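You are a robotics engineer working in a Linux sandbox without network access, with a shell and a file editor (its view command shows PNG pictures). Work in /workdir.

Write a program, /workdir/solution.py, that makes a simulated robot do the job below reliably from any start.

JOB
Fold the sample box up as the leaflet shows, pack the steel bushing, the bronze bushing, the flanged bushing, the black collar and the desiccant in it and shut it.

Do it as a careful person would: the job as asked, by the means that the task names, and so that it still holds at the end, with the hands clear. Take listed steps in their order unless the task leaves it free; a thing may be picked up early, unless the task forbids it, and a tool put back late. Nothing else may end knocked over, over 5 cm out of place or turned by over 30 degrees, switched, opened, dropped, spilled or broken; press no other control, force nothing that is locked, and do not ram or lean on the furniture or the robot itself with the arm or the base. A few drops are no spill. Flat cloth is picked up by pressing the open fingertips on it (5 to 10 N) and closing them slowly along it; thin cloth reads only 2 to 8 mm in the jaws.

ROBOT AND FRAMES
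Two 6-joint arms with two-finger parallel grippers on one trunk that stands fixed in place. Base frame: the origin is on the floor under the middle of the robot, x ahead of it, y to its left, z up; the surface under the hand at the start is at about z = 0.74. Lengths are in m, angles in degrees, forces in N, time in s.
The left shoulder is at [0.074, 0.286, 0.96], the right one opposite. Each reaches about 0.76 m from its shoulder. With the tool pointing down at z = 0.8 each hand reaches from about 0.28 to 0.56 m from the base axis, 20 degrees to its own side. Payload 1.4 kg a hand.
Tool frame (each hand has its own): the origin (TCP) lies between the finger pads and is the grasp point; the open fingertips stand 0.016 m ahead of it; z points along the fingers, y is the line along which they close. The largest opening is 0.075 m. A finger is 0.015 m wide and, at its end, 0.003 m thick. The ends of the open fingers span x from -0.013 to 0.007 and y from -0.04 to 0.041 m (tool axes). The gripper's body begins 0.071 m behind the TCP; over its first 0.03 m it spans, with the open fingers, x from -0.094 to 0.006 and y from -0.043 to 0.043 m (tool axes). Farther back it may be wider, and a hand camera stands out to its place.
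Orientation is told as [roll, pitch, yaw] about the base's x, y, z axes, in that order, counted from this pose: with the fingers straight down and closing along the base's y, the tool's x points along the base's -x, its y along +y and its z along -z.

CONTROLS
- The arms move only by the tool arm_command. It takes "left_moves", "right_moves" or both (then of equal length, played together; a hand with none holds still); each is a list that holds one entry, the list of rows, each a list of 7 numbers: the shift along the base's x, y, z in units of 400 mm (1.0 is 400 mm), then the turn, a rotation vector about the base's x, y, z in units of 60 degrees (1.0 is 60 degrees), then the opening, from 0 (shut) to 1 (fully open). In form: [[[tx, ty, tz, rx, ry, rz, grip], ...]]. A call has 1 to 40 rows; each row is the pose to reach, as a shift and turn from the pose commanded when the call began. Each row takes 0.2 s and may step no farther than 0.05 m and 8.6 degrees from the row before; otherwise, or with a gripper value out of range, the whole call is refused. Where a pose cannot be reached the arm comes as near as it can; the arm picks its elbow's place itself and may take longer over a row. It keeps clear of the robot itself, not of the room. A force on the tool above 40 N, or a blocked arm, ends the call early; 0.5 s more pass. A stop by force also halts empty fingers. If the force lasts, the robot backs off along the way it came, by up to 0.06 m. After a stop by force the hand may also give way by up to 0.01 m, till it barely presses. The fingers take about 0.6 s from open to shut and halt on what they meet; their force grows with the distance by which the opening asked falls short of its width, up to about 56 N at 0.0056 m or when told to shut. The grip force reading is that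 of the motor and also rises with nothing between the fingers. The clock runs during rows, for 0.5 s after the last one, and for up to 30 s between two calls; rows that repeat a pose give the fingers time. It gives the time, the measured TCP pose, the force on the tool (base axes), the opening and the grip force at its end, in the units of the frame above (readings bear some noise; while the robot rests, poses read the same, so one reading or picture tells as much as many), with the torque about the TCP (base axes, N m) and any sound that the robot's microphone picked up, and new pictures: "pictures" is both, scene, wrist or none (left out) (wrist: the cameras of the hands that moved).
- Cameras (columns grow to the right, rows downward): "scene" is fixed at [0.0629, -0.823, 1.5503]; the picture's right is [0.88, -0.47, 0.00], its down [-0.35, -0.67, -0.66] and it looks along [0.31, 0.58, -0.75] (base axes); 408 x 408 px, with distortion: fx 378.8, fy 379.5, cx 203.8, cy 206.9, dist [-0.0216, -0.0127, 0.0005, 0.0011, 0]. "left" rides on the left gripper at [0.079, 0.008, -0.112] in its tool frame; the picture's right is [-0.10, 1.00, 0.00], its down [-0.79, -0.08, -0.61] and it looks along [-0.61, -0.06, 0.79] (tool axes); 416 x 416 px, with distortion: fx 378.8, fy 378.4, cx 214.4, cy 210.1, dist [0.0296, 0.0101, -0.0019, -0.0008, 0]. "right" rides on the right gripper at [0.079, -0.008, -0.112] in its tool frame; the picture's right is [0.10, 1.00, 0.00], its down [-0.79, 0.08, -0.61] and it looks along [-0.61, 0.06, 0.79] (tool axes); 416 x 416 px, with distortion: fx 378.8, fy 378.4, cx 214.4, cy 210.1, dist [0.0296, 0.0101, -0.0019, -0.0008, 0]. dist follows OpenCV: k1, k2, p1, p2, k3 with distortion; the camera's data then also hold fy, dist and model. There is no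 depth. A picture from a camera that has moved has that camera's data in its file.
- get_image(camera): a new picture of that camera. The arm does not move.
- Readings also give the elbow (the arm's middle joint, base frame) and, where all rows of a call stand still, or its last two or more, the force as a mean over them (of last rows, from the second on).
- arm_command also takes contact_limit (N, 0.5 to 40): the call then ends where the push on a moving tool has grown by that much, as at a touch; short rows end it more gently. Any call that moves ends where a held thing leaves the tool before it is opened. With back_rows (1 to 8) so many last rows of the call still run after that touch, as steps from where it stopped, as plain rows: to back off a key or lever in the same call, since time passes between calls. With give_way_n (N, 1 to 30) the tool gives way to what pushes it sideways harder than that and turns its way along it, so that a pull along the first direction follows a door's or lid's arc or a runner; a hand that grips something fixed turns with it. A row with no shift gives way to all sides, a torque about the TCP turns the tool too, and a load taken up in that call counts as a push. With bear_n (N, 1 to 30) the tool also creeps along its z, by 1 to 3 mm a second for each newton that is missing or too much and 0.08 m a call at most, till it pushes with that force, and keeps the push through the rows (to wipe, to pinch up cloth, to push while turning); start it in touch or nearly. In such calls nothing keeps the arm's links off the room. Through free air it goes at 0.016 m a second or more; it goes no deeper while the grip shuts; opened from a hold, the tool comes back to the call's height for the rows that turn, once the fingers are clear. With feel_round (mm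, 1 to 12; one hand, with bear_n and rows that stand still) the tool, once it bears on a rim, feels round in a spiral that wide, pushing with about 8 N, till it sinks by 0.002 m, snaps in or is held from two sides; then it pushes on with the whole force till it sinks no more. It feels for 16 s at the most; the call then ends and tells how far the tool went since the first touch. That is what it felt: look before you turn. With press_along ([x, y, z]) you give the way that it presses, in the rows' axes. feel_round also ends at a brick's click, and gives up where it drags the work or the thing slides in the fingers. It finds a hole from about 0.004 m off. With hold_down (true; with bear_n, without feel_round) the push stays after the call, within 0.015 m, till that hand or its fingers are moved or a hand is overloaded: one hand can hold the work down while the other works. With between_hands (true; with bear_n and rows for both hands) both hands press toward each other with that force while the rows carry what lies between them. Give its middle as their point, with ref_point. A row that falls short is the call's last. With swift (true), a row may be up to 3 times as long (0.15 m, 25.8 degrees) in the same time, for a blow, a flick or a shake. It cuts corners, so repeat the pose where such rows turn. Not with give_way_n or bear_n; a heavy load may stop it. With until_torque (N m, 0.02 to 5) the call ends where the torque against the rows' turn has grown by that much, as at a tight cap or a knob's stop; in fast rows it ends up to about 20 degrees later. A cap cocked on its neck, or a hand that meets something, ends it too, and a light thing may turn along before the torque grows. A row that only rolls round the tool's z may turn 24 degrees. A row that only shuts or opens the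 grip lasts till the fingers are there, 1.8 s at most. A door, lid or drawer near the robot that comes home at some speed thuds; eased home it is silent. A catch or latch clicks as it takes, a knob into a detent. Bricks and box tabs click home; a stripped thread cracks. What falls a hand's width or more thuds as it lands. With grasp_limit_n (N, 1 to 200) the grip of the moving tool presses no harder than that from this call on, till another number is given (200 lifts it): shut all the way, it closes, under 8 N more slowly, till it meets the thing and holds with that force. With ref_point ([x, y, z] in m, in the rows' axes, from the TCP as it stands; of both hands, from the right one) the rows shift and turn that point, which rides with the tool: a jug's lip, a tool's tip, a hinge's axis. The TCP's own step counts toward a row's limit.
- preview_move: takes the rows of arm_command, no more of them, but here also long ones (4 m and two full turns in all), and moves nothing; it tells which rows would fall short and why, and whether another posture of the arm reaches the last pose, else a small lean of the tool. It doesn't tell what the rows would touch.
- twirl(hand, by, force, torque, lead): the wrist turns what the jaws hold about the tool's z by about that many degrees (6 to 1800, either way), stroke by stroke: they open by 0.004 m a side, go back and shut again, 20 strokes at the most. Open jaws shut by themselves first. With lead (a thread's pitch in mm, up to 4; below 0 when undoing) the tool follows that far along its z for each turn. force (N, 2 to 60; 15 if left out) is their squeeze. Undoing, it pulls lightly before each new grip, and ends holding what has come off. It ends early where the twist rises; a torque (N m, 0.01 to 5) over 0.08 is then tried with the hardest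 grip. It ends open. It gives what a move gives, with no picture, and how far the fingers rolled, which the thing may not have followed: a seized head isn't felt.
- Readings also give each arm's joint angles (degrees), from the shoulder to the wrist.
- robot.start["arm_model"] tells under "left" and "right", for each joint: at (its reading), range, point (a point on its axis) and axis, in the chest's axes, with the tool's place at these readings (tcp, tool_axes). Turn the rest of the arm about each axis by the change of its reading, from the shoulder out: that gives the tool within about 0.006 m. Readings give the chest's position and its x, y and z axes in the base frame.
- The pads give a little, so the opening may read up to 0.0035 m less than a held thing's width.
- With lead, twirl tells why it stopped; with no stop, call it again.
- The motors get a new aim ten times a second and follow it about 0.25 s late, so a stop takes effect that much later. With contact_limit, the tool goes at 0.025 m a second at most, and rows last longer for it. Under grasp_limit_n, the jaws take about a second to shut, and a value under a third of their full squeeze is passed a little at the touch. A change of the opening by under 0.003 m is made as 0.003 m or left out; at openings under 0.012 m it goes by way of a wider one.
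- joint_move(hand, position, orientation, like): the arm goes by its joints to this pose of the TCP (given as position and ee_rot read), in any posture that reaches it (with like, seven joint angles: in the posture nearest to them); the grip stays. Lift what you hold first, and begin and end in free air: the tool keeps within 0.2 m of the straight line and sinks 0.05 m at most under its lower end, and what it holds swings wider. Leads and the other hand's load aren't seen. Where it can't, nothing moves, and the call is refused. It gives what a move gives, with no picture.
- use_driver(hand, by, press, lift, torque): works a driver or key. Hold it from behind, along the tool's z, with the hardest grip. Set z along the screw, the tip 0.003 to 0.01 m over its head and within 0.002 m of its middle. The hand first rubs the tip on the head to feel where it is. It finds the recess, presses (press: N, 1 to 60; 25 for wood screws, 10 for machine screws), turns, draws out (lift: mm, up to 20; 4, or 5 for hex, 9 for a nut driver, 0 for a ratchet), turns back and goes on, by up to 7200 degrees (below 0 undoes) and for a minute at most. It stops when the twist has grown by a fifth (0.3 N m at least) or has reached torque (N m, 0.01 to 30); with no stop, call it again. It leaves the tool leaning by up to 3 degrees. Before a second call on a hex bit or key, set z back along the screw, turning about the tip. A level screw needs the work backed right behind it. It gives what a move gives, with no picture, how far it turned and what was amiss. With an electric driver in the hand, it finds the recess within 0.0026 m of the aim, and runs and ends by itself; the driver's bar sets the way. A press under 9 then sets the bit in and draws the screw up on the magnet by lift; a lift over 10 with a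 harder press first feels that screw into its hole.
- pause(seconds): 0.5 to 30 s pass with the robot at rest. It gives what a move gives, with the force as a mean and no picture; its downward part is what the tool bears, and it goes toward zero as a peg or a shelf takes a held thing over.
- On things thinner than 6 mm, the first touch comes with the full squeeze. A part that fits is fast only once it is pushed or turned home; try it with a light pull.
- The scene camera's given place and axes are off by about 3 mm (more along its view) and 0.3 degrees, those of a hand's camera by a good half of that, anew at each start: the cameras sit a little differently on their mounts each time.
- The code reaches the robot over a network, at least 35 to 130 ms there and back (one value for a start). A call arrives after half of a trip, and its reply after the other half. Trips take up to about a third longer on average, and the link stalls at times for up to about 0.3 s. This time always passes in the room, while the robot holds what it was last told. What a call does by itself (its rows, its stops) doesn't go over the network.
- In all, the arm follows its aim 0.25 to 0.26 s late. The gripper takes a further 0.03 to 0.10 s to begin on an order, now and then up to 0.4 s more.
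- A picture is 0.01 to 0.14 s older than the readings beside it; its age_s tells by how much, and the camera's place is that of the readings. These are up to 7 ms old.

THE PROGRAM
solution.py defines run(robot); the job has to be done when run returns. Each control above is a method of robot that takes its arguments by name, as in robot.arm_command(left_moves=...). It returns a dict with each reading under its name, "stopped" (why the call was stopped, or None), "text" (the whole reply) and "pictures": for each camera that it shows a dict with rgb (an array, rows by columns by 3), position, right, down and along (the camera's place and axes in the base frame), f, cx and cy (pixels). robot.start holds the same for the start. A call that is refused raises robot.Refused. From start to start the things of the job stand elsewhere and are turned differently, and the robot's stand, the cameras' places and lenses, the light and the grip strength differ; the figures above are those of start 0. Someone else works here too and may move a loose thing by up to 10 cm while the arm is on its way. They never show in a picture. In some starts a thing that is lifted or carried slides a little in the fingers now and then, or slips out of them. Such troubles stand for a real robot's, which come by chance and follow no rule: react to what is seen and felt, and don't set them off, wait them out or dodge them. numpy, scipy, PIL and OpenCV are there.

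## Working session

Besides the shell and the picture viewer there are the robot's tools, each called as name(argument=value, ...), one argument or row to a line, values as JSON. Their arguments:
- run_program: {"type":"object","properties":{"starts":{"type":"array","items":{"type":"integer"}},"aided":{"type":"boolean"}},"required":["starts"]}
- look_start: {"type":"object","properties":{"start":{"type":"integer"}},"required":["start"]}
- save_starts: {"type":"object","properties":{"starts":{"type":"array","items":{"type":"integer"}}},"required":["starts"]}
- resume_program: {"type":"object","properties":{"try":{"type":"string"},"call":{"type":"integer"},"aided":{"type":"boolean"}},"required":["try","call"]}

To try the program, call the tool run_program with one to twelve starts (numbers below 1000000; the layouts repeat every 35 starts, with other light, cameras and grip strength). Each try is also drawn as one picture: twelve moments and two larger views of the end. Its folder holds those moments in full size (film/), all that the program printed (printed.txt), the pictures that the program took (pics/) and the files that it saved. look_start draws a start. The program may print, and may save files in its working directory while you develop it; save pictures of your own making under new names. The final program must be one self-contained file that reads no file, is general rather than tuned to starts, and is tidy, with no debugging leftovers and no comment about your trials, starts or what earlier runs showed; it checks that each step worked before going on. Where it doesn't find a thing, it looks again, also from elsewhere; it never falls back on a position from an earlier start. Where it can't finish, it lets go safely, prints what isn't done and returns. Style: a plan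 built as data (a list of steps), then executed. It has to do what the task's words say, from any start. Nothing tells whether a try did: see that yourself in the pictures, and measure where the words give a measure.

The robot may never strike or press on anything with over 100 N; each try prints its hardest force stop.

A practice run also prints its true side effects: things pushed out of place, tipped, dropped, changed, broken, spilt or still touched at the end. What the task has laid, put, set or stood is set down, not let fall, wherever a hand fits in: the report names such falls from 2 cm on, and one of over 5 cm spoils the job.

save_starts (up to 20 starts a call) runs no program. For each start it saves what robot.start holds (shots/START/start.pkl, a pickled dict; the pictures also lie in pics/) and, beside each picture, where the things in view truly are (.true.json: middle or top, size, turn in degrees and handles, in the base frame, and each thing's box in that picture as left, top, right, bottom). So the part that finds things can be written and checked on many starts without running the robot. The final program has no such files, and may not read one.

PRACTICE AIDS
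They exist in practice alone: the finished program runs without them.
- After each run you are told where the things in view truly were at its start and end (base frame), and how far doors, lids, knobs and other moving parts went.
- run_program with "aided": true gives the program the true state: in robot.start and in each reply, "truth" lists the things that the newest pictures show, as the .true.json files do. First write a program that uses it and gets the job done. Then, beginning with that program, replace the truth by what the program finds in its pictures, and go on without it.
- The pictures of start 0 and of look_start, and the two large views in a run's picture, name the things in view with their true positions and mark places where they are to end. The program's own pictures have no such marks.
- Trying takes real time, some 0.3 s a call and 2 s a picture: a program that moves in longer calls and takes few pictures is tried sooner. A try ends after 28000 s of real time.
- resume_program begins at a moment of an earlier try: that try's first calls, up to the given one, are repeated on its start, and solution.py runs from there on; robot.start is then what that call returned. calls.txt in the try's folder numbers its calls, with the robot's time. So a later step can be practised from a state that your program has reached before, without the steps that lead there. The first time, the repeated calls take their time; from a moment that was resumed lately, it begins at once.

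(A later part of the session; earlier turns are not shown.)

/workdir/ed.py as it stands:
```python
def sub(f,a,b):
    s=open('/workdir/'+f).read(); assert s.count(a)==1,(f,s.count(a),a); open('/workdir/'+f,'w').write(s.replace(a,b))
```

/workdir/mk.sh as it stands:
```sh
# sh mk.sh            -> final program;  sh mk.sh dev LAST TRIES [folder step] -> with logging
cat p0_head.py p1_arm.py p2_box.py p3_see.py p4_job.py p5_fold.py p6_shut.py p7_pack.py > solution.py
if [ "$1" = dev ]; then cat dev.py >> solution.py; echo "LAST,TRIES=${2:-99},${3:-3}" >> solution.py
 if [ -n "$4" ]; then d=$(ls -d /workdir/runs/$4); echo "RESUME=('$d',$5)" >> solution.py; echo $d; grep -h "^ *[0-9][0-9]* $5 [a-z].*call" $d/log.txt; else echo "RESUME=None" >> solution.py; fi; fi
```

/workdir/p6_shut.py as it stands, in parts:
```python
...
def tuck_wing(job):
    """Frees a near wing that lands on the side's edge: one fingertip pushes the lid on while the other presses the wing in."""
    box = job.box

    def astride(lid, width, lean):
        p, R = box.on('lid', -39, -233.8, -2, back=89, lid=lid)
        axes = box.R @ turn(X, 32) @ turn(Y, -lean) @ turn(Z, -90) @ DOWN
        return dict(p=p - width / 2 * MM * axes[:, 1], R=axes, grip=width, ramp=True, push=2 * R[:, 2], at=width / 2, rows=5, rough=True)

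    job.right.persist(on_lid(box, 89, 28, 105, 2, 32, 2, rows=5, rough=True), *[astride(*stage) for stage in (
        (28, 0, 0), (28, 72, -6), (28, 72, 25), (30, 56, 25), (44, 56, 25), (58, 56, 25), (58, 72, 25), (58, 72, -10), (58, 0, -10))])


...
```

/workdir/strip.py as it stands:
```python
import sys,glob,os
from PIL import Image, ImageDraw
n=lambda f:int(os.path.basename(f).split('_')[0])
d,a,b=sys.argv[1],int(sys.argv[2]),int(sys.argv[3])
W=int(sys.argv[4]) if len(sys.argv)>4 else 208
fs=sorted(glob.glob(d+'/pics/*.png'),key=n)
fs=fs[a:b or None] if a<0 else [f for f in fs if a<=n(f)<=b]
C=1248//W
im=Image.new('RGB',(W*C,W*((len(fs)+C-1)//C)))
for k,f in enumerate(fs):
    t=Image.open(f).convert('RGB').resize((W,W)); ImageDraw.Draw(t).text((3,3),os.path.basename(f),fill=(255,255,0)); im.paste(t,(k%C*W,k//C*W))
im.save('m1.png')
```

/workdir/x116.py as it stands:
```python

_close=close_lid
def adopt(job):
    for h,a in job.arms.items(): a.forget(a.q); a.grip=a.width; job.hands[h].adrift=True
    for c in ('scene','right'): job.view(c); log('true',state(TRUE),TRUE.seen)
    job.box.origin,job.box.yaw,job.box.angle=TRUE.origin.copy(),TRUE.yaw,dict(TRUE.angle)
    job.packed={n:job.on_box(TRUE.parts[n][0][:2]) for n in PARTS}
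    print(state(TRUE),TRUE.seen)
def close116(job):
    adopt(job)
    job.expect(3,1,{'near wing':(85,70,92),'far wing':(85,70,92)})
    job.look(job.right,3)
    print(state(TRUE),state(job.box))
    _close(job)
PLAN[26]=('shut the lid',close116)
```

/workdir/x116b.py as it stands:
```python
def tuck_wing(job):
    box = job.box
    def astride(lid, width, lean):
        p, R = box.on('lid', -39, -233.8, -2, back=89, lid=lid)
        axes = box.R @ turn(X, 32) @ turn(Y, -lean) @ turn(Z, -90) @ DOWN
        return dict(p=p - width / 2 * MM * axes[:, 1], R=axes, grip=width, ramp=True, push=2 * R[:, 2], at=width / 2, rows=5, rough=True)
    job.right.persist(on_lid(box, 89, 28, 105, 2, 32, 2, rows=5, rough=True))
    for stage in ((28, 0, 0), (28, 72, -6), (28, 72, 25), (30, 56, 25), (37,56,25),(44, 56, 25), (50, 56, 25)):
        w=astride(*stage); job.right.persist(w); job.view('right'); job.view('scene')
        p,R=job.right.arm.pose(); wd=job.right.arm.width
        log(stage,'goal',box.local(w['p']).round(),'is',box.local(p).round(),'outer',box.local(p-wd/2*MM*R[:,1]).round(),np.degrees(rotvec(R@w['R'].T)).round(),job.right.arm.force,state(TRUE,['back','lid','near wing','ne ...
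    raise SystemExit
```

```bash
cd /workdir; cat p1_arm.py
```

```text
# ---------------------------------------------------------------- arms

LAG = np.radians([0.3, 1.25, 0.7, 0.9, 0.7, 0.7])      # friction keeps a joint this far behind its aim
PLAY = np.radians([0.15, 0.04, 0.04, 0.07, 0.1, 0.06])  # backlash between motor and link
HOME = np.radians([0, 32, 70, 78, 90, 0])              # in this posture the TCP is about where it is read, whatever the offsets
STIFF = np.array([80, 80, 80, 10, 10, 10.])            # N m per radian
STRAIGHT = np.radians(17)                              # the elbow's reading with the arm stretched out
MAX_LEAD = 0.09                                        # m; an aim much farther ahead counts as a blocked arm
HULL = MM * np.array([(x, y, z) for x in (-94, 6) for y in (-43, 43) for z in (-87, -117)]
                     + [(x, y, z) for x, z in ((62, -138), (98, -113), (112, -133), (75, -160)) for y in (-25, 25)])


class Arm:
    """Kinematics of one arm. Poses are those of the point between the fingertips."""
    JOINTS = [0, 1, 3, 4, 5, 6]

    def __init__(self, start, hand):
        model, chest = start['arm_model'][hand], np.array(start['chest position'])
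        pick = lambda key: np.array(model[key])[self.JOINTS]
        self.hand = hand
        self.zero, self.range = np.radians(pick('at')), np.radians(pick('range'))
        self.range[2, 0] = STRAIGHT
        self.points = pick('point') + chest
        self.axes = np.array([unit(a) for a in pick('axis')])
        self.tcp = np.array(model['tcp']) + chest
        self.tool = Rot.from_matrix(np.array(model['tool_axes']).T).as_matrix()
        self.home, _, points, axes = self.chain(HOME)
        self.levers = np.cross(axes, self.home - points)
        self.calibrate(np.zeros(6), NONE)
        self.q, self.side = self.zero.copy(), np.zeros(6)
        self.read(start)
        self.grip = self.width
        self.forget(self.q)

    def calibrate(self, offset, stray):
        self.offset, self.shift = offset.copy(), stray + self.home - self.chain(HOME + offset)[0]

    def forget(self, aim):
        self.aim, self.goal, self.push, self.push_at, self.moment = aim.copy(), None, np.zeros(3), 0., np.zeros(3)

    def chain(self, q):
        """TCP, tool axes, and each joint's point and axis."""
        R, t, points, axes = np.eye(3), np.zeros(3), [], []
        for p, a, d in zip(self.points, self.axes, q - self.zero):
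            points.append(R @ p + t)
            axes.append(R @ a)
            Q = about(a, d)
            t, R = t + R @ (p - Q @ p), R @ Q
        return R @ self.tcp + t, R @ self.tool, np.array(points), np.array(axes)

    def solve(self, tcp, R, q):
        """Joint angles near q for a TCP pose, and what is left of the error."""
        for _ in range(40):
            p, Q, points, axes = self.chain(q)
            e = np.r_[tcp - p, 0.2 * rotvec(R @ Q.T)]
            if np.linalg.norm(e) < 1e-5:
                break
            J = np.vstack([np.cross(axes, p - points).T, 0.2 * axes.T])
            d = np.linalg.solve(J.T @ J + 1e-5 * np.eye(6), J.T @ e)
            q = np.clip(q + d * min(1, 0.4 / np.abs(d).max()), *self.range.T)
        return q, np.linalg.norm(e)

    def spine(self, q):
        """Points along the arm's links and its hand."""
        tcp, _, points, _ = self.chain(q)
        knots = [*points[[0, 2, 3, 5]], tcp]
        return np.vstack([np.linspace(a, b, 8) for a, b in zip(knots, knots[1:])])

    def true_chain(self, q):
        tcp, R, points, axes = self.chain(q)
        return tcp + self.shift, R, points + self.shift, axes

    def true_solve(self, p, R, q):
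        return self.solve(p - R @ TIP - self.shift, R, q)

    def read(self, reply):
        get = lambda key: reply[f'{self.hand}_{key}']
        self.readings = np.array(get('joint angles'))
        q = self.solve(np.array(get('position')), from_rpy(get('ee_rot')), np.radians(self.readings[self.JOINTS]))[0]
        self.side = np.clip(self.side + (q - self.q) / np.radians(0.3), -1, 1)
        self.q, self.width, self.force = q, get('grip_width') / MM, np.array(get('contact_force'))

    def bias(self, q):
        """True minus read joint angles: the offsets and the wrist's sag under its own weight."""
        p, R, P, A = self.chain(q)
        moment = np.cross(6.9 * (p + R @ [-0.04, 0, -0.10] - P[3]) + 3.9 * (P[5] - P[3]) + 2.2 * (P[4] - P[3]), -Z)
        return self.offset + np.radians(0.6) * (A[3] @ moment) * np.eye(6)[3]

    def true_q(self):
        return self.q + self.bias(self.q) - PLAY * self.side

    def pose(self):
        p, R = self.true_chain(self.true_q())[:2]
        return p + R @ TIP, R

    def bearing(self, p):
        return angle_of(*(p[:2] - self.points[0][:2]))

    def seed(self, p):
        """An elbow-up posture facing p."""
        return np.radians([self.bearing(p) * self.axes[0][2], 50, 70, 60, 90, 0])

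    def posture(self, w):
        return self.true_solve(w['p'], w['R'], self.seed(w['p']))[0]

    def reach(self, poses):
        """How many of the poses the arm can pass through, clear of its limits, its mount and the table."""
        q = self.seed(poses[0]['p'])
        for n, w in enumerate(poses):
            q, miss = self.true_solve(w['p'], w['R'], q)
            read = q - self.offset
            margin = np.minimum(read - self.range[:, 0], self.range[:, 1] - read).min()
            wrist = np.linalg.norm((self.chain(q)[2][3] - self.points[0])[:2])
            low = (w['p'] + HULL @ w['R'].T)[:, 2].min()
            if miss > MM or margin < np.radians(4) or wrist < 0.215 or low < TABLE + 0.008:
                return n
        return len(poses)

    def plan(self, way, step, twist):
        """Joint aims for way points. The aims lead by the friction lag and by the give that yields the push asked for."""
        p, R = self.goal or self.pose()
        grip, push, at, moment = self.grip, self.push, self.push_at, self.moment
        q = self.true_solve(p, R, self.true_q())[0]
        read, side, rows = q - self.bias(q), self.side.copy(), []
        for number, w in enumerate(way):
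            p1, R1, grip1 = np.array(w.get('p', p), float), w.get('R', R), w.get('grip', grip)
            push1, at1, moment1 = np.array(w.get('push', push), float), w.get('at', at), np.array(w.get('moment', moment), float)
            d = rotvec(R1 @ R.T)
            n = int(np.ceil(max(w.get('rows', 1), np.linalg.norm(p1 - p) / step, np.degrees(np.linalg.norm(d)) / twist)))
            for f in np.arange(1, n + 1) / n:
                pk, Rk = p + (p1 - p) * f, Rot.from_rotvec(d * f).as_matrix() @ R
                q, miss = self.true_solve(pk, Rk, q)
                if miss > 2 * MM and not w.get('rough'):
                    raise Trouble(f'the {self.hand} arm does not reach {pk.round(3)}')
                last, read = read, q - self.bias(q)
                side = np.clip(side + (read - last) / np.radians(0.1), -1, 1)
                points, axes = self.true_chain(q)[2:]
                torque = np.cross(axes, pk + Rk[:, 1] * (at + (at1 - at) * f) * MM - points) @ (push + (push1 - push) * f)
                give = (torque + axes @ (moment + (moment1 - moment) * f)) / STIFF
                give /= max(1, np.linalg.norm(give @ np.cross(axes, pk - Rk @ TIP - points)) / MAX_LEAD)
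                rows.append((read + (LAG + PLAY) * side + give, grip + (grip1 - grip) * f if w.get('ramp') else grip1, number))
            p, R, grip, push, at, moment = p1, R1, grip1, push1, at1, moment1
        self.goal, self.push, self.push_at, self.moment, self.wanted = (p, R), push, at, moment, read
        return rows

    def trim(self):
        """An aim that takes out what is left between the wanted and the read joint angles."""
        e, lead = self.wanted + PLAY * self.side - self.q, self.aim - self.q
        nudge = np.where(lead * e > 0, self.aim + e, self.q + e + LAG * np.sign(e))
        return [(np.where(np.abs(e) > np.radians(0.12), nudge, self.q + 0.5 * lead), self.grip, 0)] * 2


class Hand:
    """Moves one arm of the robot through way points: dicts of p, R, grip (mm), push (N), at (mm along the jaws), rows."""

    def __init__(self, job, name):
        self.job, self.robot, self.name = job, job.robot, name
        self.arm, self.adrift = Arm(job.robot.start, name), True

    def send(self, rows, **options):
        arm, fine, q0 = self.arm, [], self.arm.aim
        for q, grip, number in rows:
            q = np.clip(q, arm.range[:, 0] + 0.01, arm.range[:, 1] - 0.01)
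            (p0, R0), (p1, R1) = arm.chain(q0)[:2], arm.chain(q)[:2]
            n = int(max(np.linalg.norm(p1 - p0) / 0.045, np.degrees(np.linalg.norm(rotvec(R1 @ R0.T))) / 8)) + 1
            fine += [(q0 + (q - q0) * k / n, grip, number) for k in range(1, n + 1)]
            q0 = q
        for i in range(0, len(fine), 40):
            p0, R0 = arm.chain(arm.aim)[:2]
            moves = []
            for q, grip, _ in fine[i:i + 40]:
                p, R = arm.chain(q)[:2]
                moves.append([*((p - p0) / 0.4).tolist(), *(np.degrees(rotvec(R @ R0.T)) / 60).tolist(),
                              float(np.clip(grip / OPEN, 0, 1))])
            arm.aim, arm.grip = q, grip
            reply = self.job.take(self.robot.arm_command(**{self.name + '_moves': [moves]}, **options))
            cut = reply['stopped'] or next((reply[k] for k in reply if 'reach' in k), None)
            if cut:
                arm.forget(arm.q)
                self.adrift = True
                if reply['stopped']:
                    for other in self.job.hands.values():
                        other.resume()
                row = re.search(r'row (\d+)', str(cut))
                last = min(i + int(row[1]) if row else i + 1, len(fine)) - 1
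                if 'would meet' in str(cut):
                    self.send(fine[max(0, last - 4):max(0, last - 1)][::-1])
                raise Stopped(cut, fine[last][2])

    def resume(self):
        """A stop makes both hands let off; one that was bearing on something takes that up again."""
        arm = self.arm
        arm.aim, self.adrift = arm.q.copy(), True
        if arm.push.any():
            self.move(dict(rows=3))

    def move(self, *way, settle=0, within=0, step=0.03, twist=6, **options):
        """Goes through the way points, then trims the pose up to settle times while it is not within so many mm."""
        rows = self.arm.plan(way, step, twist)
        self.send(rows + rows[-1:] * (3 if settle else 0), **options)
        for _ in range(settle):
            if np.linalg.norm(self.arm.pose()[0] - self.arm.goal[0]) > within * MM:
                self.send(self.arm.trim())

    def persist(self, *way, **options):
        """A move at the card that goes on where the card slides off the fingers, and after a single jolt."""
        arm, full, jolts = self.arm, [], 0
        state = dict(self.here(), grip=arm.grip, push=arm.push, at=arm.push_at, moment=arm.moment)
        for w in way:
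            state.update({key: w[key] for key in state if key in w})
            full.append({**w, **state})
        for _ in range(5):
            try:
                return self.move(*full, **options)
            except Stopped as stop:
                jolts += 'held thing' not in str(stop)
                if jolts > 1:
                    raise
                full = full[stop.way_point:]

    def bear(self, w, force, at=0):
        """Touches down gently at the way point, then presses down with that force."""
        self.persist(dict(w, rows=3), dict(push=-4 * Z, at=at, rows=4), dict(push=-force * Z, rows=3))

    def anchor(self):
        """Makes the commanded pose known again, by a small absolute move."""
        arm = self.arm
        p, R = arm.chain(arm.q)[:2]
        p = p + 5 * MM * Z
        with contextlib.suppress(self.robot.Refused):
            self.job.take(self.robot.joint_move(hand=self.name, position=p.tolist(), orientation=to_rpy(R).tolist(),
                                                like=arm.readings.tolist()))
            arm.forget(arm.solve(p, R, arm.q)[0])
            self.adrift = False

    def here(self):
        return dict(zip('pR', self.arm.goal or self.arm.pose()))

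    def travel(self, w, height=60, settle=0):
        """Goes to a way point by the joints, at least so high (mm) and as much higher as it takes to pass over everything."""
        arm, start, grip = self.arm, self.here(), w.get('grip', self.arm.grip)
        q0, q1, path = arm.true_q(), arm.posture(w), []
        for f in np.linspace(0, 1, int(np.abs(q1 - q0).max() / 0.08) + 2)[1:-1]:
            p, R = arm.true_chain(q0 + (q1 - q0) * f)[:2]
            path.append(dict(p=p + R @ TIP, R=R, grip=grip, rough=True))
        path = [dict(start, push=NONE, moment=NONE, rough=True), *path, dict(p=w['p'], R=w['R'], grip=grip, rough=True)]
        for level in TABLE + np.arange(height, 280, 15) * MM:
            way = [above(v, max(0, level - v['p'][2]) / MM) for v in path]
            if all(self.job.room(v, max(grip, arm.width)) > 11 for v in way[1:-1]):
                break
        if self.adrift:
            self.move(way[0])
            self.anchor()
        self.move(*way, w, step=0.04, twist=7.5, settle=settle)

    def choose(self, options, poses):
        """The first of the options with which the most of its poses are in reach, and how many these are."""
        best = -1, None
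        for option in options:
            way = poses(option)
            n = self.arm.reach(way)
            if n > best[0]:
                best = n, option
            if n == len(way):
                break
        return best[::-1]

    def jaws(self, width, force=None):
        """Opens or shuts the fingers where the hand stands, till they rest."""
        options = dict(grasp_limit_n=force) if force else {}
        for _ in range(4):
            before = self.arm.width
            try:
                self.send([(self.arm.aim, width, 0)], **options)
            except Stopped as stop:
                if 'short by' not in str(stop):
                    raise
            if abs(self.arm.width - before) < 1.5 or abs(self.arm.width - width) < 3.5:
                break

    def pinch(self, force, low, high, what):
        self.jaws(0, force)
        if not low < self.arm.width < high:
            raise Trouble(f'the {self.name} hand has missed the {what}')

    def wait(self, seconds):
        self.job.take(self.robot.pause(seconds=seconds))
```

```bash
cd /workdir; sed -i 's/((28, 0, 0), (28, 72, -6), (28, 72, 25), (30, 56, 25), (37,56,25),(44, 56, 25), (50, 56, 25))/((28, 0, 0), (28, 72, -6), (28, 72, 25), (30, 44, 25), (37,44,25),(44, 44, 25), (50, 44, 25), (56,44,25))/' x116b.py; sh mk.sh dev 27 1 117_start116 26; cat x116.py x116b.py >> solution.py
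```

```text
/workdir/runs/117_start116
2565 26 shut the lid call 968 
```

resume_program(
  try="116_start116",
  call=1023,
  aided=true,
)

```text
start 116: the program ran to its end; ended at 2822 s after 55 calls; force stops 0; side effects: ship box front is still touched; ship box roll is still touched; ship box inner is still touched; ship box lid is still touched; ship box right dust is still touched; picture: runs/121_start116/film.png
truly, at the start (base frame, m): sample box middle [0.531, -0.161, 0.741], turned 155.0 degrees; steel bushing middle [0.471, 0.097, 0.75], turned -82.0 degrees; sample box inside top [0.53, -0.162, 0.743], turned 155.0 degrees; bronze bushing middle [0.39, 0.154, 0.75], turned 129.0 degrees; flanged bushing middle [0.341, 0.305, 0.75], turned -50.0 degrees; black collar middle [0.58, 0.149, 0.748], turned -77.0 degrees; desiccant middle [0.545, 0.313, 0.75], turned -36.0 degrees; sample box right side middle [0.421, -0.111, 0.741], turned to 0.0 degrees (shut 90.0, open 0.0); sample box right back ear middle [0.378, -0.206, 0.741], turned to 0.0 degrees (shut 90.0, open 0.0); sample box right front ear middle [0.467, -0.013, 0.741], turned to -0.0 degrees (shut 90.0, open 0.0); sample box right lid wing middle [0.344, -0.304, 0.741], turned to 0.0 degrees (shut 90.0, open 0.0); sample box back wall middle [0.487, -0.256, 0.741], turned to -0.0 degrees (shut 90.0, open 0.0); sample box front wall middle [0.575, -0.065, 0.741], turned to -0.0 degrees (shut 90.0, open 0.0); sample box wall top middle [0.586, -0.041, 0.741], turned to -0.0 degrees (shut 90.0, open 0.0); sample box inner wall middle [0.597, -0.017, 0.741], turned to 0.0 degrees (shut 90.0, open 0.0); sample box lid middle [0.445, -0.347, 0.741], turned to 0.0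 degrees (shut 90.0, open 0.0)
truly, at the end (base frame, m): sample box middle [0.394, -0.232, 0.741], turned 178.0 degrees; sample box right lid wing middle [0.303, -0.233, 0.815], turned to 91.2 degrees (shut 90.0, open 0.0); sample box wall top middle [0.397, -0.154, 0.788], turned to 94.8 degrees (shut 90.0, open 0.0); sample box right front ear middle [0.33, -0.151, 0.765], turned to 89.6 degrees (shut 90.0, open 0.0); sample box front wall middle [0.397, -0.151, 0.765], turned to 89.4 degrees (shut 90.0, open 0.0); sample box inner wall middle [0.397, -0.158, 0.765], turned to 84.3 degrees (shut 90.0, open 0.0); sample box lid flap middle [0.397, -0.17, 0.856], turned to 77.8 degrees (shut 90.0, open 0.0); sample box lid middle [0.394, -0.248, 0.829], turned to 57.6 degrees (shut 90.0, open 0.0); sample box right side middle [0.298, -0.229, 0.765], turned to 89.8 degrees (shut 90.0, open 0.0); sample box right back ear middle [0.321, -0.308, 0.765], turned to 90.0 degrees (shut 90.0, open 0.0); sample box back wall middle [0.391, -0.314, 0.765], turned to 90.5 degrees (shut 90.0, open 0.0)
truly, parts that move: sample box right side turns from 90 (shut) to 0 (open) degrees: 0 at the start, 0 to 89.8 on the way, 89.8 at the end; sample box right back ear turns from 90 (shut) to 0 (open) degrees: 0 at the start, 0 to 90 on the way, 90 at the end; sample box right front ear turns from 90 (shut) to 0 (open) degrees: -0 at the start, -0 to 89.6 on the way, 89.6 at the end; sample box right lid wing turns from 90 (shut) to 0 (open) degrees: 0 at the start, 0 to 91.2 on the way, 91.2 at the end; sample box back wall turns from 90 (shut) to 0 (open) degrees: -0 at the start, -0 to 90.7 on the way, 90.5 at the end; sample box front wall turns from 90 (shut) to 0 (open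) degrees: -0 at the start, -0 to 89.5 on the way, 89.4 at the end; sample box wall top turns from 90 (shut) to 0 (open) degrees: -0 at the start, -0 to 94.9 on the way, 94.8 at the end; sample box inner wall turns from 90 (shut) to 0 (open) degrees: 0 at the start, 0 to 84.3 on the way, 84.3 at the end
|392 -232 -2.5 0| fr=89 top=95 in=84 bk=33 lid=6 fl=78 ns=90 nfe=90 nbe=85 nw=83 fs=89 ffe=90 fbe=85 fw=86 ['near side', 'near back ear', 'far back ear', 'front', 'top', 'inner', 'back', 'lid', 'near wing']
|392 -232 -2.5 0| fr=89 top=95 in=84 bk=33 lid=6 fl=78 ns=90 nfe=90 nbe=85 nw=83 fs=90 ffe=90 fbe=85 fw=86 |391 -235 -2.8 0| fr=89 top=95 in=84 bk=33 lid=6 fl=78 ns=90 nfe=90 nbe=85 nw=84 fs=90 ffe=90 fbe=85 fw=85
t2822 cpu2 |394 -232 -2.1 0| fr=89 top=95 in=84 bk=90 lid=58 fl=78 ns=90 nfe=90 nbe=90 nw=91 fs=90 ffe=90 fbe=85 fw=86
```

```bash
cd /workdir; tail -11 runs/121_start116/log.txt | cut -c1-330; python strip.py runs/121_start116 -8 0 400
```

```text
2743 true |392 -232 -2.5 0| fr=89 top=95 in=84 bk=33 lid=6 fl=78 ns=90 nfe=90 nbe=85 nw=83 fs=89 ffe=90 fbe=85 fw=86 ['near side', 'near back ear', 'far back ear', 'front', 'top', 'inner', 'back', 'lid', 'near wing']
2758   see#0 r3 mis0.01  d-1,-3,-0.2 at 391,-232,-2 nw=84~1/83 fw=85~1/86
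2772   see#1 r2 mis0.01  d-2,-2,-0.0
2809 (28, 0, 0) goal [-39. -38. 144.] is [-39. -35. 144.] outer [-40. -35. 144.] [ 1. -1.  1.] [ 3.7 -2.  -0.7] |392 -232 -2.5 0| bk=88 lid=31 nw=81 nbe=89 True
2811 (28, 72, -6) goal [-75. -40. 147.] is [-72. -38. 148.] outer [-108.  -40.  151.] [ 1. -1. -0.] [ 3.7 -1.6 -1. ] |392 -232 -2.5 0| bk=87 lid=31 nw=81 nbe=89 True
2813 (28, 72, 25) goal [-72. -30. 131.] is [-82. -24. 129.] outer [-116.  -17.  118.] [1. 2. 1.] [ 1.4 -1.1  1.6] |392 -232 -2.7 0| bk=88 lid=31 nw=81 nbe=90 True
2814 (30, 44, 25) goal [-59. -30. 134.] is [-71. -24. 126.] outer [-91. -19. 119.] [1. 2. 1.] [-5.7  0.2 -0.1] |394 -232 -2.1 0| bk=90 lid=33 nw=91 nbe=90 True
2816 (37, 44, 25) goal [-59. -19. 128.] is [-70. -15. 121.] outer [-91. -10. 114.] [1. 3. 1.] [-1.8 -2.7  3.9] |394 -232 -2.1 0| bk=90 lid=39 nw=91 nbe=90 True
2818 (44, 44, 25) goal [-59.  -8. 120.] is [-71.  -6. 113.] outer [-91.  -1. 106.] [1. 3. 0.] [-1.6 -1.8  3.2] |394 -232 -2.1 0| bk=90 lid=45 nw=91 nbe=90 True
2820 (50, 44, 25) goal [-59.  -1. 112.] is [-71.   2. 104.] outer [-91.   7.  97.] [0. 3. 0.] [-1.4 -2.2  2.9] |394 -232 -2.1 0| bk=90 lid=52 nw=91 nbe=90 True
2822 (56, 44, 25) goal [-59.   7. 104.] is [-71.   8.  95.] outer [-92.  13.  88.] [0. 3. 1.] [-1.9 -2.   2.4] |394 -232 -2.1 0| bk=90 lid=58 nw=91 nbe=90 True
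```

View /workdir/m1.png

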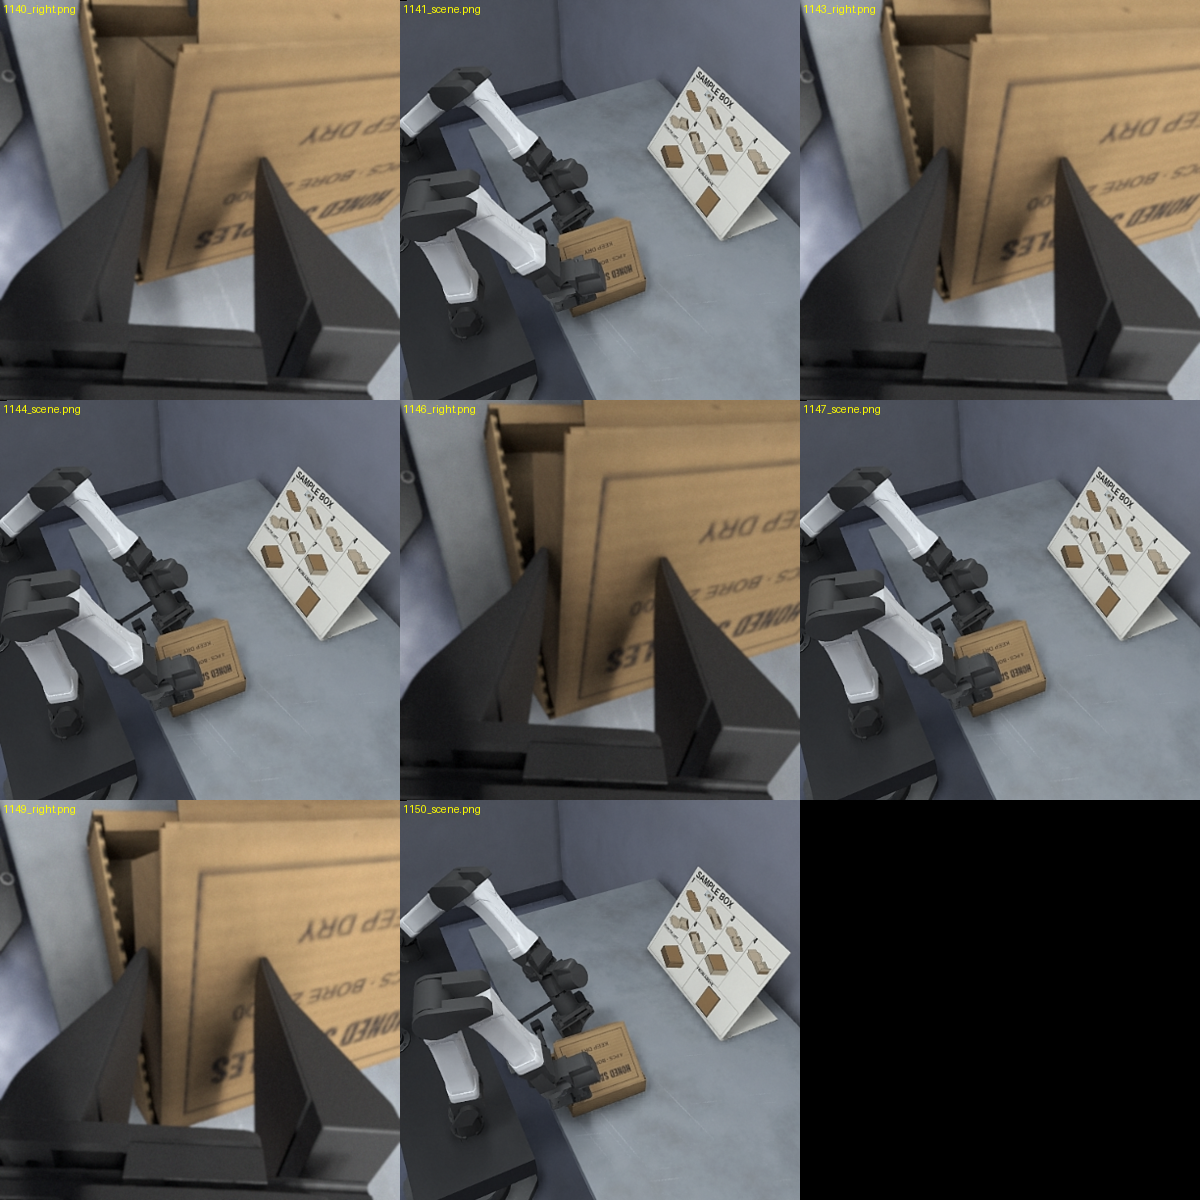

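```bash
cd /workdir; python - <<'E'
from ed import sub
sub('p6_shut.py','(30, 56, 25), (44, 56, 25), (58, 56, 25), (58, 72, 25)','(30, 44, 25), (44, 44, 25), (56, 44, 25), (56, 72, 25)')
sub('p6_shut.py','(58, 72, -10), (58, 0, -10)','(56, 72, -10), (56, 0, -10)')
E
sh mk.sh dev 27 1 117_start116 26; cat x116.py >> solution.py
```

```text
/workdir/runs/117_start116
2565 26 shut the lid call 968 
```

resume_program(
  try="116_start116",
  call=1023,
  aided=true,
)

```text
start 116: the program ran to its end; ended at 2873 s after 55 calls; force stops 0; side effects: none; picture: runs/122_start116/film.png
truly, at the start (base frame, m): sample box middle [0.531, -0.161, 0.741], turned 155.0 degrees; steel bushing middle [0.471, 0.097, 0.75], turned -82.0 degrees; sample box inside top [0.53, -0.162, 0.743], turned 155.0 degrees; bronze bushing middle [0.39, 0.154, 0.75], turned 129.0 degrees; flanged bushing middle [0.341, 0.305, 0.75], turned -50.0 degrees; black collar middle [0.58, 0.149, 0.748], turned -77.0 degrees; desiccant middle [0.545, 0.313, 0.75], turned -36.0 degrees; sample box right side middle [0.421, -0.111, 0.741], turned to 0.0 degrees (shut 90.0, open 0.0); sample box right back ear middle [0.378, -0.206, 0.741], turned to 0.0 degrees (shut 90.0, open 0.0); sample box right front ear middle [0.467, -0.013, 0.741], turned to -0.0 degrees (shut 90.0, open 0.0); sample box right lid wing middle [0.344, -0.304, 0.741], turned to 0.0 degrees (shut 90.0, open 0.0); sample box back wall middle [0.487, -0.256, 0.741], turned to -0.0 degrees (shut 90.0, open 0.0); sample box front wall middle [0.575, -0.065, 0.741], turned to -0.0 degrees (shut 90.0, open 0.0); sample box wall top middle [0.586, -0.041, 0.741], turned to -0.0 degrees (shut 90.0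, open 0.0); sample box inner wall middle [0.597, -0.017, 0.741], turned to 0.0 degrees (shut 90.0, open 0.0); sample box lid middle [0.445, -0.347, 0.741], turned to 0.0 degrees (shut 90.0, open 0.0)
truly, at the end (base frame, m): sample box right back ear middle [0.319, -0.305, 0.765], turned to 89.6 degrees (shut 90.0, open 0.0); sample box back wall middle [0.389, -0.311, 0.765], turned to 90.1 degrees (shut 90.0, open 0.0); sample box right lid wing middle [0.3, -0.228, 0.767], turned to 87.8 degrees (shut 90.0, open 0.0); sample box lid middle [0.392, -0.234, 0.785], turned to 92.4 degrees (shut 90.0, open 0.0); sample box right side middle [0.296, -0.225, 0.765], turned to 89.8 degrees (shut 90.0, open 0.0); sample box left side middle [0.489, -0.234, 0.765], turned to 89.8 degrees (shut 90.0, open 0.0); sample box wall top middle [0.396, -0.151, 0.788], turned to 94.9 degrees (shut 90.0, open 0.0); sample box inner wall middle [0.396, -0.155, 0.765], turned to 84.2 degrees (shut 90.0, open 0.0)
truly, parts that move: sample box right side turns from 90 (shut) to 0 (open) degrees: 0 at the start, 0 to 89.8 on the way, 89.8 at the end; sample box right back ear turns from 90 (shut) to 0 (open) degrees: 0 at the start, 0 to 90 on the way, 89.6 at the end; sample box right front ear turns from 90 (shut) to 0 (open) degrees: -0 at the start, -0 to 89.6 on the way, 89.6 at the end; sample box right lid wing turns from 90 (shut) to 0 (open) degrees: 0 at the start, 0 to 92.4 on the way, 87.8 at the end; sample box back wall turns from 90 (shut) to 0 (open) degrees: -0 at the start, -0 to 90.7 on the way, 90.1 at the end; sample box front wall turns from 90 (shut) to 0 (open) degrees: -0 at the start, -0 to 89.5 on the way, 89.4 at the end; sample box wall top turns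 from 90 (shut) to 0 (open) degrees: -0 at the start, -0 to 94.9 on the way, 94.9 at the end; sample box inner wall turns from 90 (shut) to 0 (open) degrees: 0 at the start, 0 to 84.3 on the way, 84.2 at the end
|392 -232 -2.5 0| fr=89 top=95 in=84 bk=33 lid=6 fl=78 ns=90 nfe=90 nbe=85 nw=83 fs=89 ffe=90 fbe=85 fw=86 ['near side', 'near back ear', 'far back ear', 'front', 'top', 'inner', 'back', 'lid', 'near wing']
|392 -232 -2.5 0| fr=89 top=95 in=84 bk=33 lid=6 fl=78 ns=90 nfe=90 nbe=85 nw=83 fs=90 ffe=90 fbe=85 fw=86 |391 -235 -2.8 0| fr=89 top=95 in=84 bk=33 lid=6 fl=78 ns=90 nfe=90 nbe=85 nw=84 fs=90 ffe=90 fbe=85 fw=85
t2873 cpu2 |393 -230 -2.6 0| fr=89 top=95 in=84 bk=90 lid=92 fl=88 ns=90 nfe=90 nbe=90 nw=88 fs=90 ffe=90 fbe=90 fw=88
```

```bash
cd /workdir; sh mk.sh; python -m py_compile solution.py && timeout 500 python dry.py 3 | tail -3; cp solution.py old/final_123.py; mkdir -p old/c123; cp p?_*.py old/c123/
```

```text
   !! the lid does not stay shut <module>:59/close_lid:252 [ 10.  21. 106.  51.  91.  48.]
3 shut the lid TROUBLE the lid does not stay shut
3 done t2441 n757 p176 cpu35
```

run_program(
  starts=[156,151,122,123,124,125,126,127,128,129,130,131],
)

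```text
start 156: the program ran to its end; ended at 2534 s after 956 calls; force stops 0; side effects: none; picture: runs/123_start156/film.png
truly, at the start (base frame, m): sample box middle [0.337, -0.189, 0.741], turned 179.0 degrees; steel bushing middle [0.428, 0.284, 0.75], turned -171.0 degrees; sample box inside top [0.337, -0.19, 0.743], turned 179.0 degrees; bronze bushing middle [0.444, 0.173, 0.75], turned 56.0 degrees; flanged bushing middle [0.572, 0.204, 0.75], turned -171.0 degrees; black collar middle [0.274, 0.128, 0.748], turned -134.0 degrees; desiccant middle [0.453, 0.041, 0.75], turned 62.0 degrees; sample box right front ear middle [0.219, -0.079, 0.741], turned to -0.0 degrees (shut 90.0, open 0.0); sample box wall top middle [0.34, -0.057, 0.741], turned to -0.0 degrees (shut 90.0, open 0.0); sample box front wall middle [0.339, -0.083, 0.741], turned to -0.0 degrees (shut 90.0, open 0.0); sample box inner wall middle [0.34, -0.03, 0.741], turned to 0.0 degrees (shut 90.0, open 0.0); sample box right side middle [0.217, -0.186, 0.741], turned to 0.0 degrees (shut 90.0, open 0.0); sample box left front ear middle [0.459, -0.084, 0.741], turned to -0.0 degrees (shut 90.0, open 0.0); sample box left side middle [0.457, -0.191, 0.741], turned to 0.0 degrees (shut 90.0, open 0.0); sample box right back ear middle [0.214, -0.291, 0.741], turned to 0.0 degrees (shut 90.0, open 0.0); sample box back wall middle [0.334, -0.294, 0.741], turned to -0.0 degrees (shut 90.0, open 0.0)
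truly, at the end (base frame, m): sample box middle [0.394, -0.224, 0.741], turned 179.0 degrees; steel bushing middle [0.391, -0.198, 0.753], turned 101.0 degrees; flanged bushing middle [0.424, -0.257, 0.753], turned 4.0 degrees; sample box right back ear middle [0.323, -0.299, 0.765], turned to 91.4 degrees (shut 90.0, open 0.0); sample box back wall middle [0.393, -0.305, 0.765], turned to 89.4 degrees (shut 90.0, open 0.0); sample box right lid wing middle [0.302, -0.225, 0.767], turned to 87.7 degrees (shut 90.0, open 0.0); sample box lid middle [0.394, -0.229, 0.785], turned to 93.1 degrees (shut 90.0, open 0.0); sample box right side middle [0.298, -0.221, 0.765], turned to 89.6 degrees (shut 90.0, open 0.0); sample box left side middle [0.491, -0.226, 0.765], turned to 89.6 degrees (shut 90.0, open 0.0); sample box wall top middle [0.396, -0.145, 0.789], turned to 81.2 degrees (shut 90.0, open 0.0); sample box inner wall middle [0.396, -0.149, 0.766], turned to 97.8 degrees (shut 90.0, open 0.0); sample box front wall middle [0.396, -0.142, 0.765], turned to 89.5 degrees (shut 90.0, open 0.0); leaflet middle [0.683, -0.305, 0.873], turned -94.0 degrees
truly, parts that move: sample box right front ear turns from 90 (shut) to 0 (open) degrees: -0 at the start, -27.9 to 140.4 on the way, 89.6 at the end; sample box wall top turns from 90 (shut) to 0 (open) degrees: -0 at the start, -0.1 to 84.1 on the way, 81.2 at the end; sample box front wall turns from 90 (shut) to 0 (open) degrees: -0 at the start, -1.6 to 90.6 on the way, 89.5 at the end; sample box inner wall turns from 90 (shut) to 0 (open) degrees: 0 at the start, -0.1 to 123.6 on the way, 97.8 at the end; sample box right side turns from 90 (shut) to 0 (open) degrees: 0 at the start, 0 to 146.6 on the way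, 89.6 at the end; sample box left front ear turns from 90 (shut) to 0 (open) degrees: -0 at the start, -12 to 139.8 on the way, 89.6 at the end; sample box left side turns from 90 (shut) to 0 (open) degrees: 0 at the start, 0 to 141.8 on the way, 89.6 at the end; sample box right back ear turns from 90 (shut) to 0 (open) degrees: 0 at the start, -27.9 to 139.1 on the way, 91.4 at the end

start 151: the program ran to its end; ended at 2630 s after 1003 calls; force stops 2, the hardest at 40 N; side effects: none; picture: runs/123_start151/film.png
truly, at the start (base frame, m): sample box middle [0.531, -0.161, 0.741], turned 155.0 degrees; steel bushing middle [0.471, 0.097, 0.75], turned -82.0 degrees; sample box inside top [0.53, -0.162, 0.743], turned 155.0 degrees; bronze bushing middle [0.39, 0.154, 0.75], turned 129.0 degrees; flanged bushing middle [0.341, 0.305, 0.75], turned -50.0 degrees; black collar middle [0.58, 0.149, 0.748], turned -77.0 degrees; desiccant middle [0.545, 0.313, 0.75], turned -36.0 degrees; sample box right side middle [0.421, -0.111, 0.741], turned to 0.0 degrees (shut 90.0, open 0.0); sample box right back ear middle [0.378, -0.206, 0.741], turned to 0.0 degrees (shut 90.0, open 0.0); sample box right front ear middle [0.467, -0.013, 0.741], turned to -0.0 degrees (shut 90.0, open 0.0); sample box right lid wing middle [0.344, -0.304, 0.741], turned to 0.0 degrees (shut 90.0, open 0.0); sample box back wall middle [0.487, -0.256, 0.741], turned to -0.0 degrees (shut 90.0, open 0.0); sample box front wall middle [0.575, -0.065, 0.741], turned to -0.0 degrees (shut 90.0, open 0.0); sample box wall top middle [0.586, -0.041, 0.741], turned to -0.0 degrees (shut 90.0, open 0.0); sample box inner wall middle [0.597, -0.017, 0.741],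 turned to 0.0 degrees (shut 90.0, open 0.0); sample box lid middle [0.445, -0.347, 0.741], turned to 0.0 degrees (shut 90.0, open 0.0)
truly, at the end (base frame, m): sample box middle [0.383, -0.224, 0.741], turned 179.0 degrees; bronze bushing middle [0.434, -0.199, 0.753], turned 62.0 degrees; desiccant middle [0.331, -0.195, 0.753], turned -158.0 degrees; sample box right back ear middle [0.311, -0.301, 0.765], turned to 89.6 degrees (shut 90.0, open 0.0); sample box back wall middle [0.382, -0.306, 0.765], turned to 89.9 degrees (shut 90.0, open 0.0); sample box lid middle [0.383, -0.229, 0.785], turned to 92.6 degrees (shut 90.0, open 0.0); sample box right lid wing middle [0.29, -0.225, 0.767], turned to 87.7 degrees (shut 90.0, open 0.0); sample box right side middle [0.287, -0.222, 0.765], turned to 89.5 degrees (shut 90.0, open 0.0); sample box left side middle [0.48, -0.226, 0.765], turned to 89.5 degrees (shut 90.0, open 0.0); sample box wall top middle [0.385, -0.145, 0.789], turned to 88.9 degrees (shut 90.0, open 0.0); sample box inner wall middle [0.385, -0.149, 0.766], turned to 90.3 degrees (shut 90.0, open 0.0); sample box front wall middle [0.385, -0.142, 0.765], turned to 89.4 degrees (shut 90.0, open 0.0)
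truly, parts that move: sample box right side turns from 90 (shut) to 0 (open) degrees: 0 at the start, 0 to 142.2 on the way, 89.5 at the end; sample box right back ear turns from 90 (shut) to 0 (open) degrees: 0 at the start, -17.3 to 139.4 on the way, 89.6 at the end; sample box right front ear turns from 90 (shut) to 0 (open) degrees: -0 at the start, -17.3 to 140.1 on the way, 89.6 at the end; sample box right lid wing turns from 90 (shut) to 0 (open) degrees: 0 at the start, 0 to 149.5 on the way, 87.7 at the end; sample box back wall turns from 90 (shut) to 0 (open) degrees: -0 at the start, -0.8 to 90.5 on the way, 89.9 at the end; sample box front wall turns from 90 (shut) to 0 (open) degrees: -0 at the start, -1 to 90.6 on the way, 89.4 at the end; sample box wall top turns from 90 (shut) to 0 (open) degrees: -0 at the start, -0.1 to 90.5 on the way, 88.9 at the end; sample box inner wall turns from 90 (shut) to 0 (open) degrees: 0 at the start, -1 to 122.3 on the way, 90.3 at the end

start 122: the program ran to its end; ended at 2758 s after 1016 calls; force stops 1, the hardest at 40 N; side effects: none; picture: runs/123_start122/film.png
truly, at the start (base frame, m): sample box middle [0.482, -0.277, 0.741], turned -157.0 degrees; steel bushing middle [0.32, 0.025, 0.75], turned 15.0 degrees; sample box inside top [0.482, -0.278, 0.743], turned -157.0 degrees; bronze bushing middle [0.538, 0.007, 0.75], turned 103.0 degrees; flanged bushing middle [0.574, 0.187, 0.75], turned -104.0 degrees; black collar middle [0.65, 0.0, 0.748], turned -51.0 degrees; sample box right front ear middle [0.329, -0.225, 0.741], turned to -0.0 degrees (shut 90.0, open 0.0); sample box inner wall middle [0.419, -0.131, 0.741], turned to 0.0 degrees (shut 90.0, open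 0.0); sample box wall top middle [0.43, -0.155, 0.741], turned to -0.0 degrees (shut 90.0, open 0.0); sample box front wall middle [0.44, -0.18, 0.741], turned to -0.0 degrees (shut 90.0, open 0.0); sample box right side middle [0.371, -0.324, 0.741], turned to 0.0 degrees (shut 90.0, open 0.0); sample box left front ear middle [0.55, -0.131, 0.741], turned to -0.0 degrees (shut 90.0, open 0.0); sample box left side middle [0.592, -0.23, 0.741], turned to 0.0 degrees (shut 90.0, open 0.0); sample box right back ear middle [0.412, -0.42, 0.741], turned to 0.0 degrees (shut 90.0, open 0.0); sample box back wall middle [0.523, -0.374, 0.741], turned to -0.0 degrees (shut 90.0, open 0.0); sample box left back ear middle [0.633, -0.326, 0.741], turned to 0.0 degrees (shut 90.0, open 0.0)
truly, at the end (base frame, m): sample box middle [0.405, -0.219, 0.741], turned 177.0 degrees; steel bushing middle [0.405, -0.194, 0.753], turned -41.0 degrees; flanged bushing middle [0.428, -0.252, 0.753], turned 86.0 degrees; desiccant middle [0.357, -0.191, 0.753], turned -65.0 degrees; sample box right back ear middle [0.331, -0.293, 0.765], turned to 89.4 degrees (shut 90.0, open 0.0); sample box back wall middle [0.401, -0.301, 0.765], turned to 87.5 degrees (shut 90.0, open 0.0); sample box right lid wing middle [0.312, -0.219, 0.767], turned to 87.8 degrees (shut 90.0, open 0.0); sample box lid middle [0.405, -0.226, 0.785], turned to 95.0 degrees (shut 90.0, open 0.0); sample box right side middle [0.309, -0.214, 0.765], turned to 89.8 degrees (shut 90.0, open 0.0); sample box wall top middle [0.41, -0.141, 0.788], turned to 94.7 degrees (shut 90.0, open 0.0); sample box inner wall middle [0.409, -0.144, 0.765], turned to 84.5 degrees (shut 90.0, open 0.0); sample box front wall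 middle [0.41, -0.137, 0.765], turned to 89.4 degrees (shut 90.0, open 0.0)
truly, parts that move: sample box right front ear turns from 90 (shut) to 0 (open) degrees: -0 at the start, -21.9 to 139.5 on the way, 89.6 at the end; sample box inner wall turns from 90 (shut) to 0 (open) degrees: 0 at the start, -0.7 to 105.4 on the way, 84.5 at the end; sample box wall top turns from 90 (shut) to 0 (open) degrees: -0 at the start, -0 to 115.4 on the way, 94.7 at the end; sample box front wall turns from 90 (shut) to 0 (open) degrees: -0 at the start, -0.2 to 90.5 on the way, 89.4 at the end; sample box right side turns from 90 (shut) to 0 (open) degrees: 0 at the start, 0 to 143.9 on the way, 89.8 at the end; sample box left front ear turns from 90 (shut) to 0 (open) degrees: -0 at the start, -24.4 to 136.3 on the way, 89.6 at the end; sample box left side turns from 90 (shut) to 0 (open) degrees: 0 at the start, 0 to 146.4 on the way, 89.8 at the end; sample box right back ear turns from 90 (shut) to 0 (open) degrees: 0 at the start, -21.8 to 138.1 on the way, 89.4 at the end

start 123: the program ran to its end; ended at 2720 s after 1023 calls; force stops 1, the hardest at 40 N; side effects: none; picture: runs/123_start123/film.png
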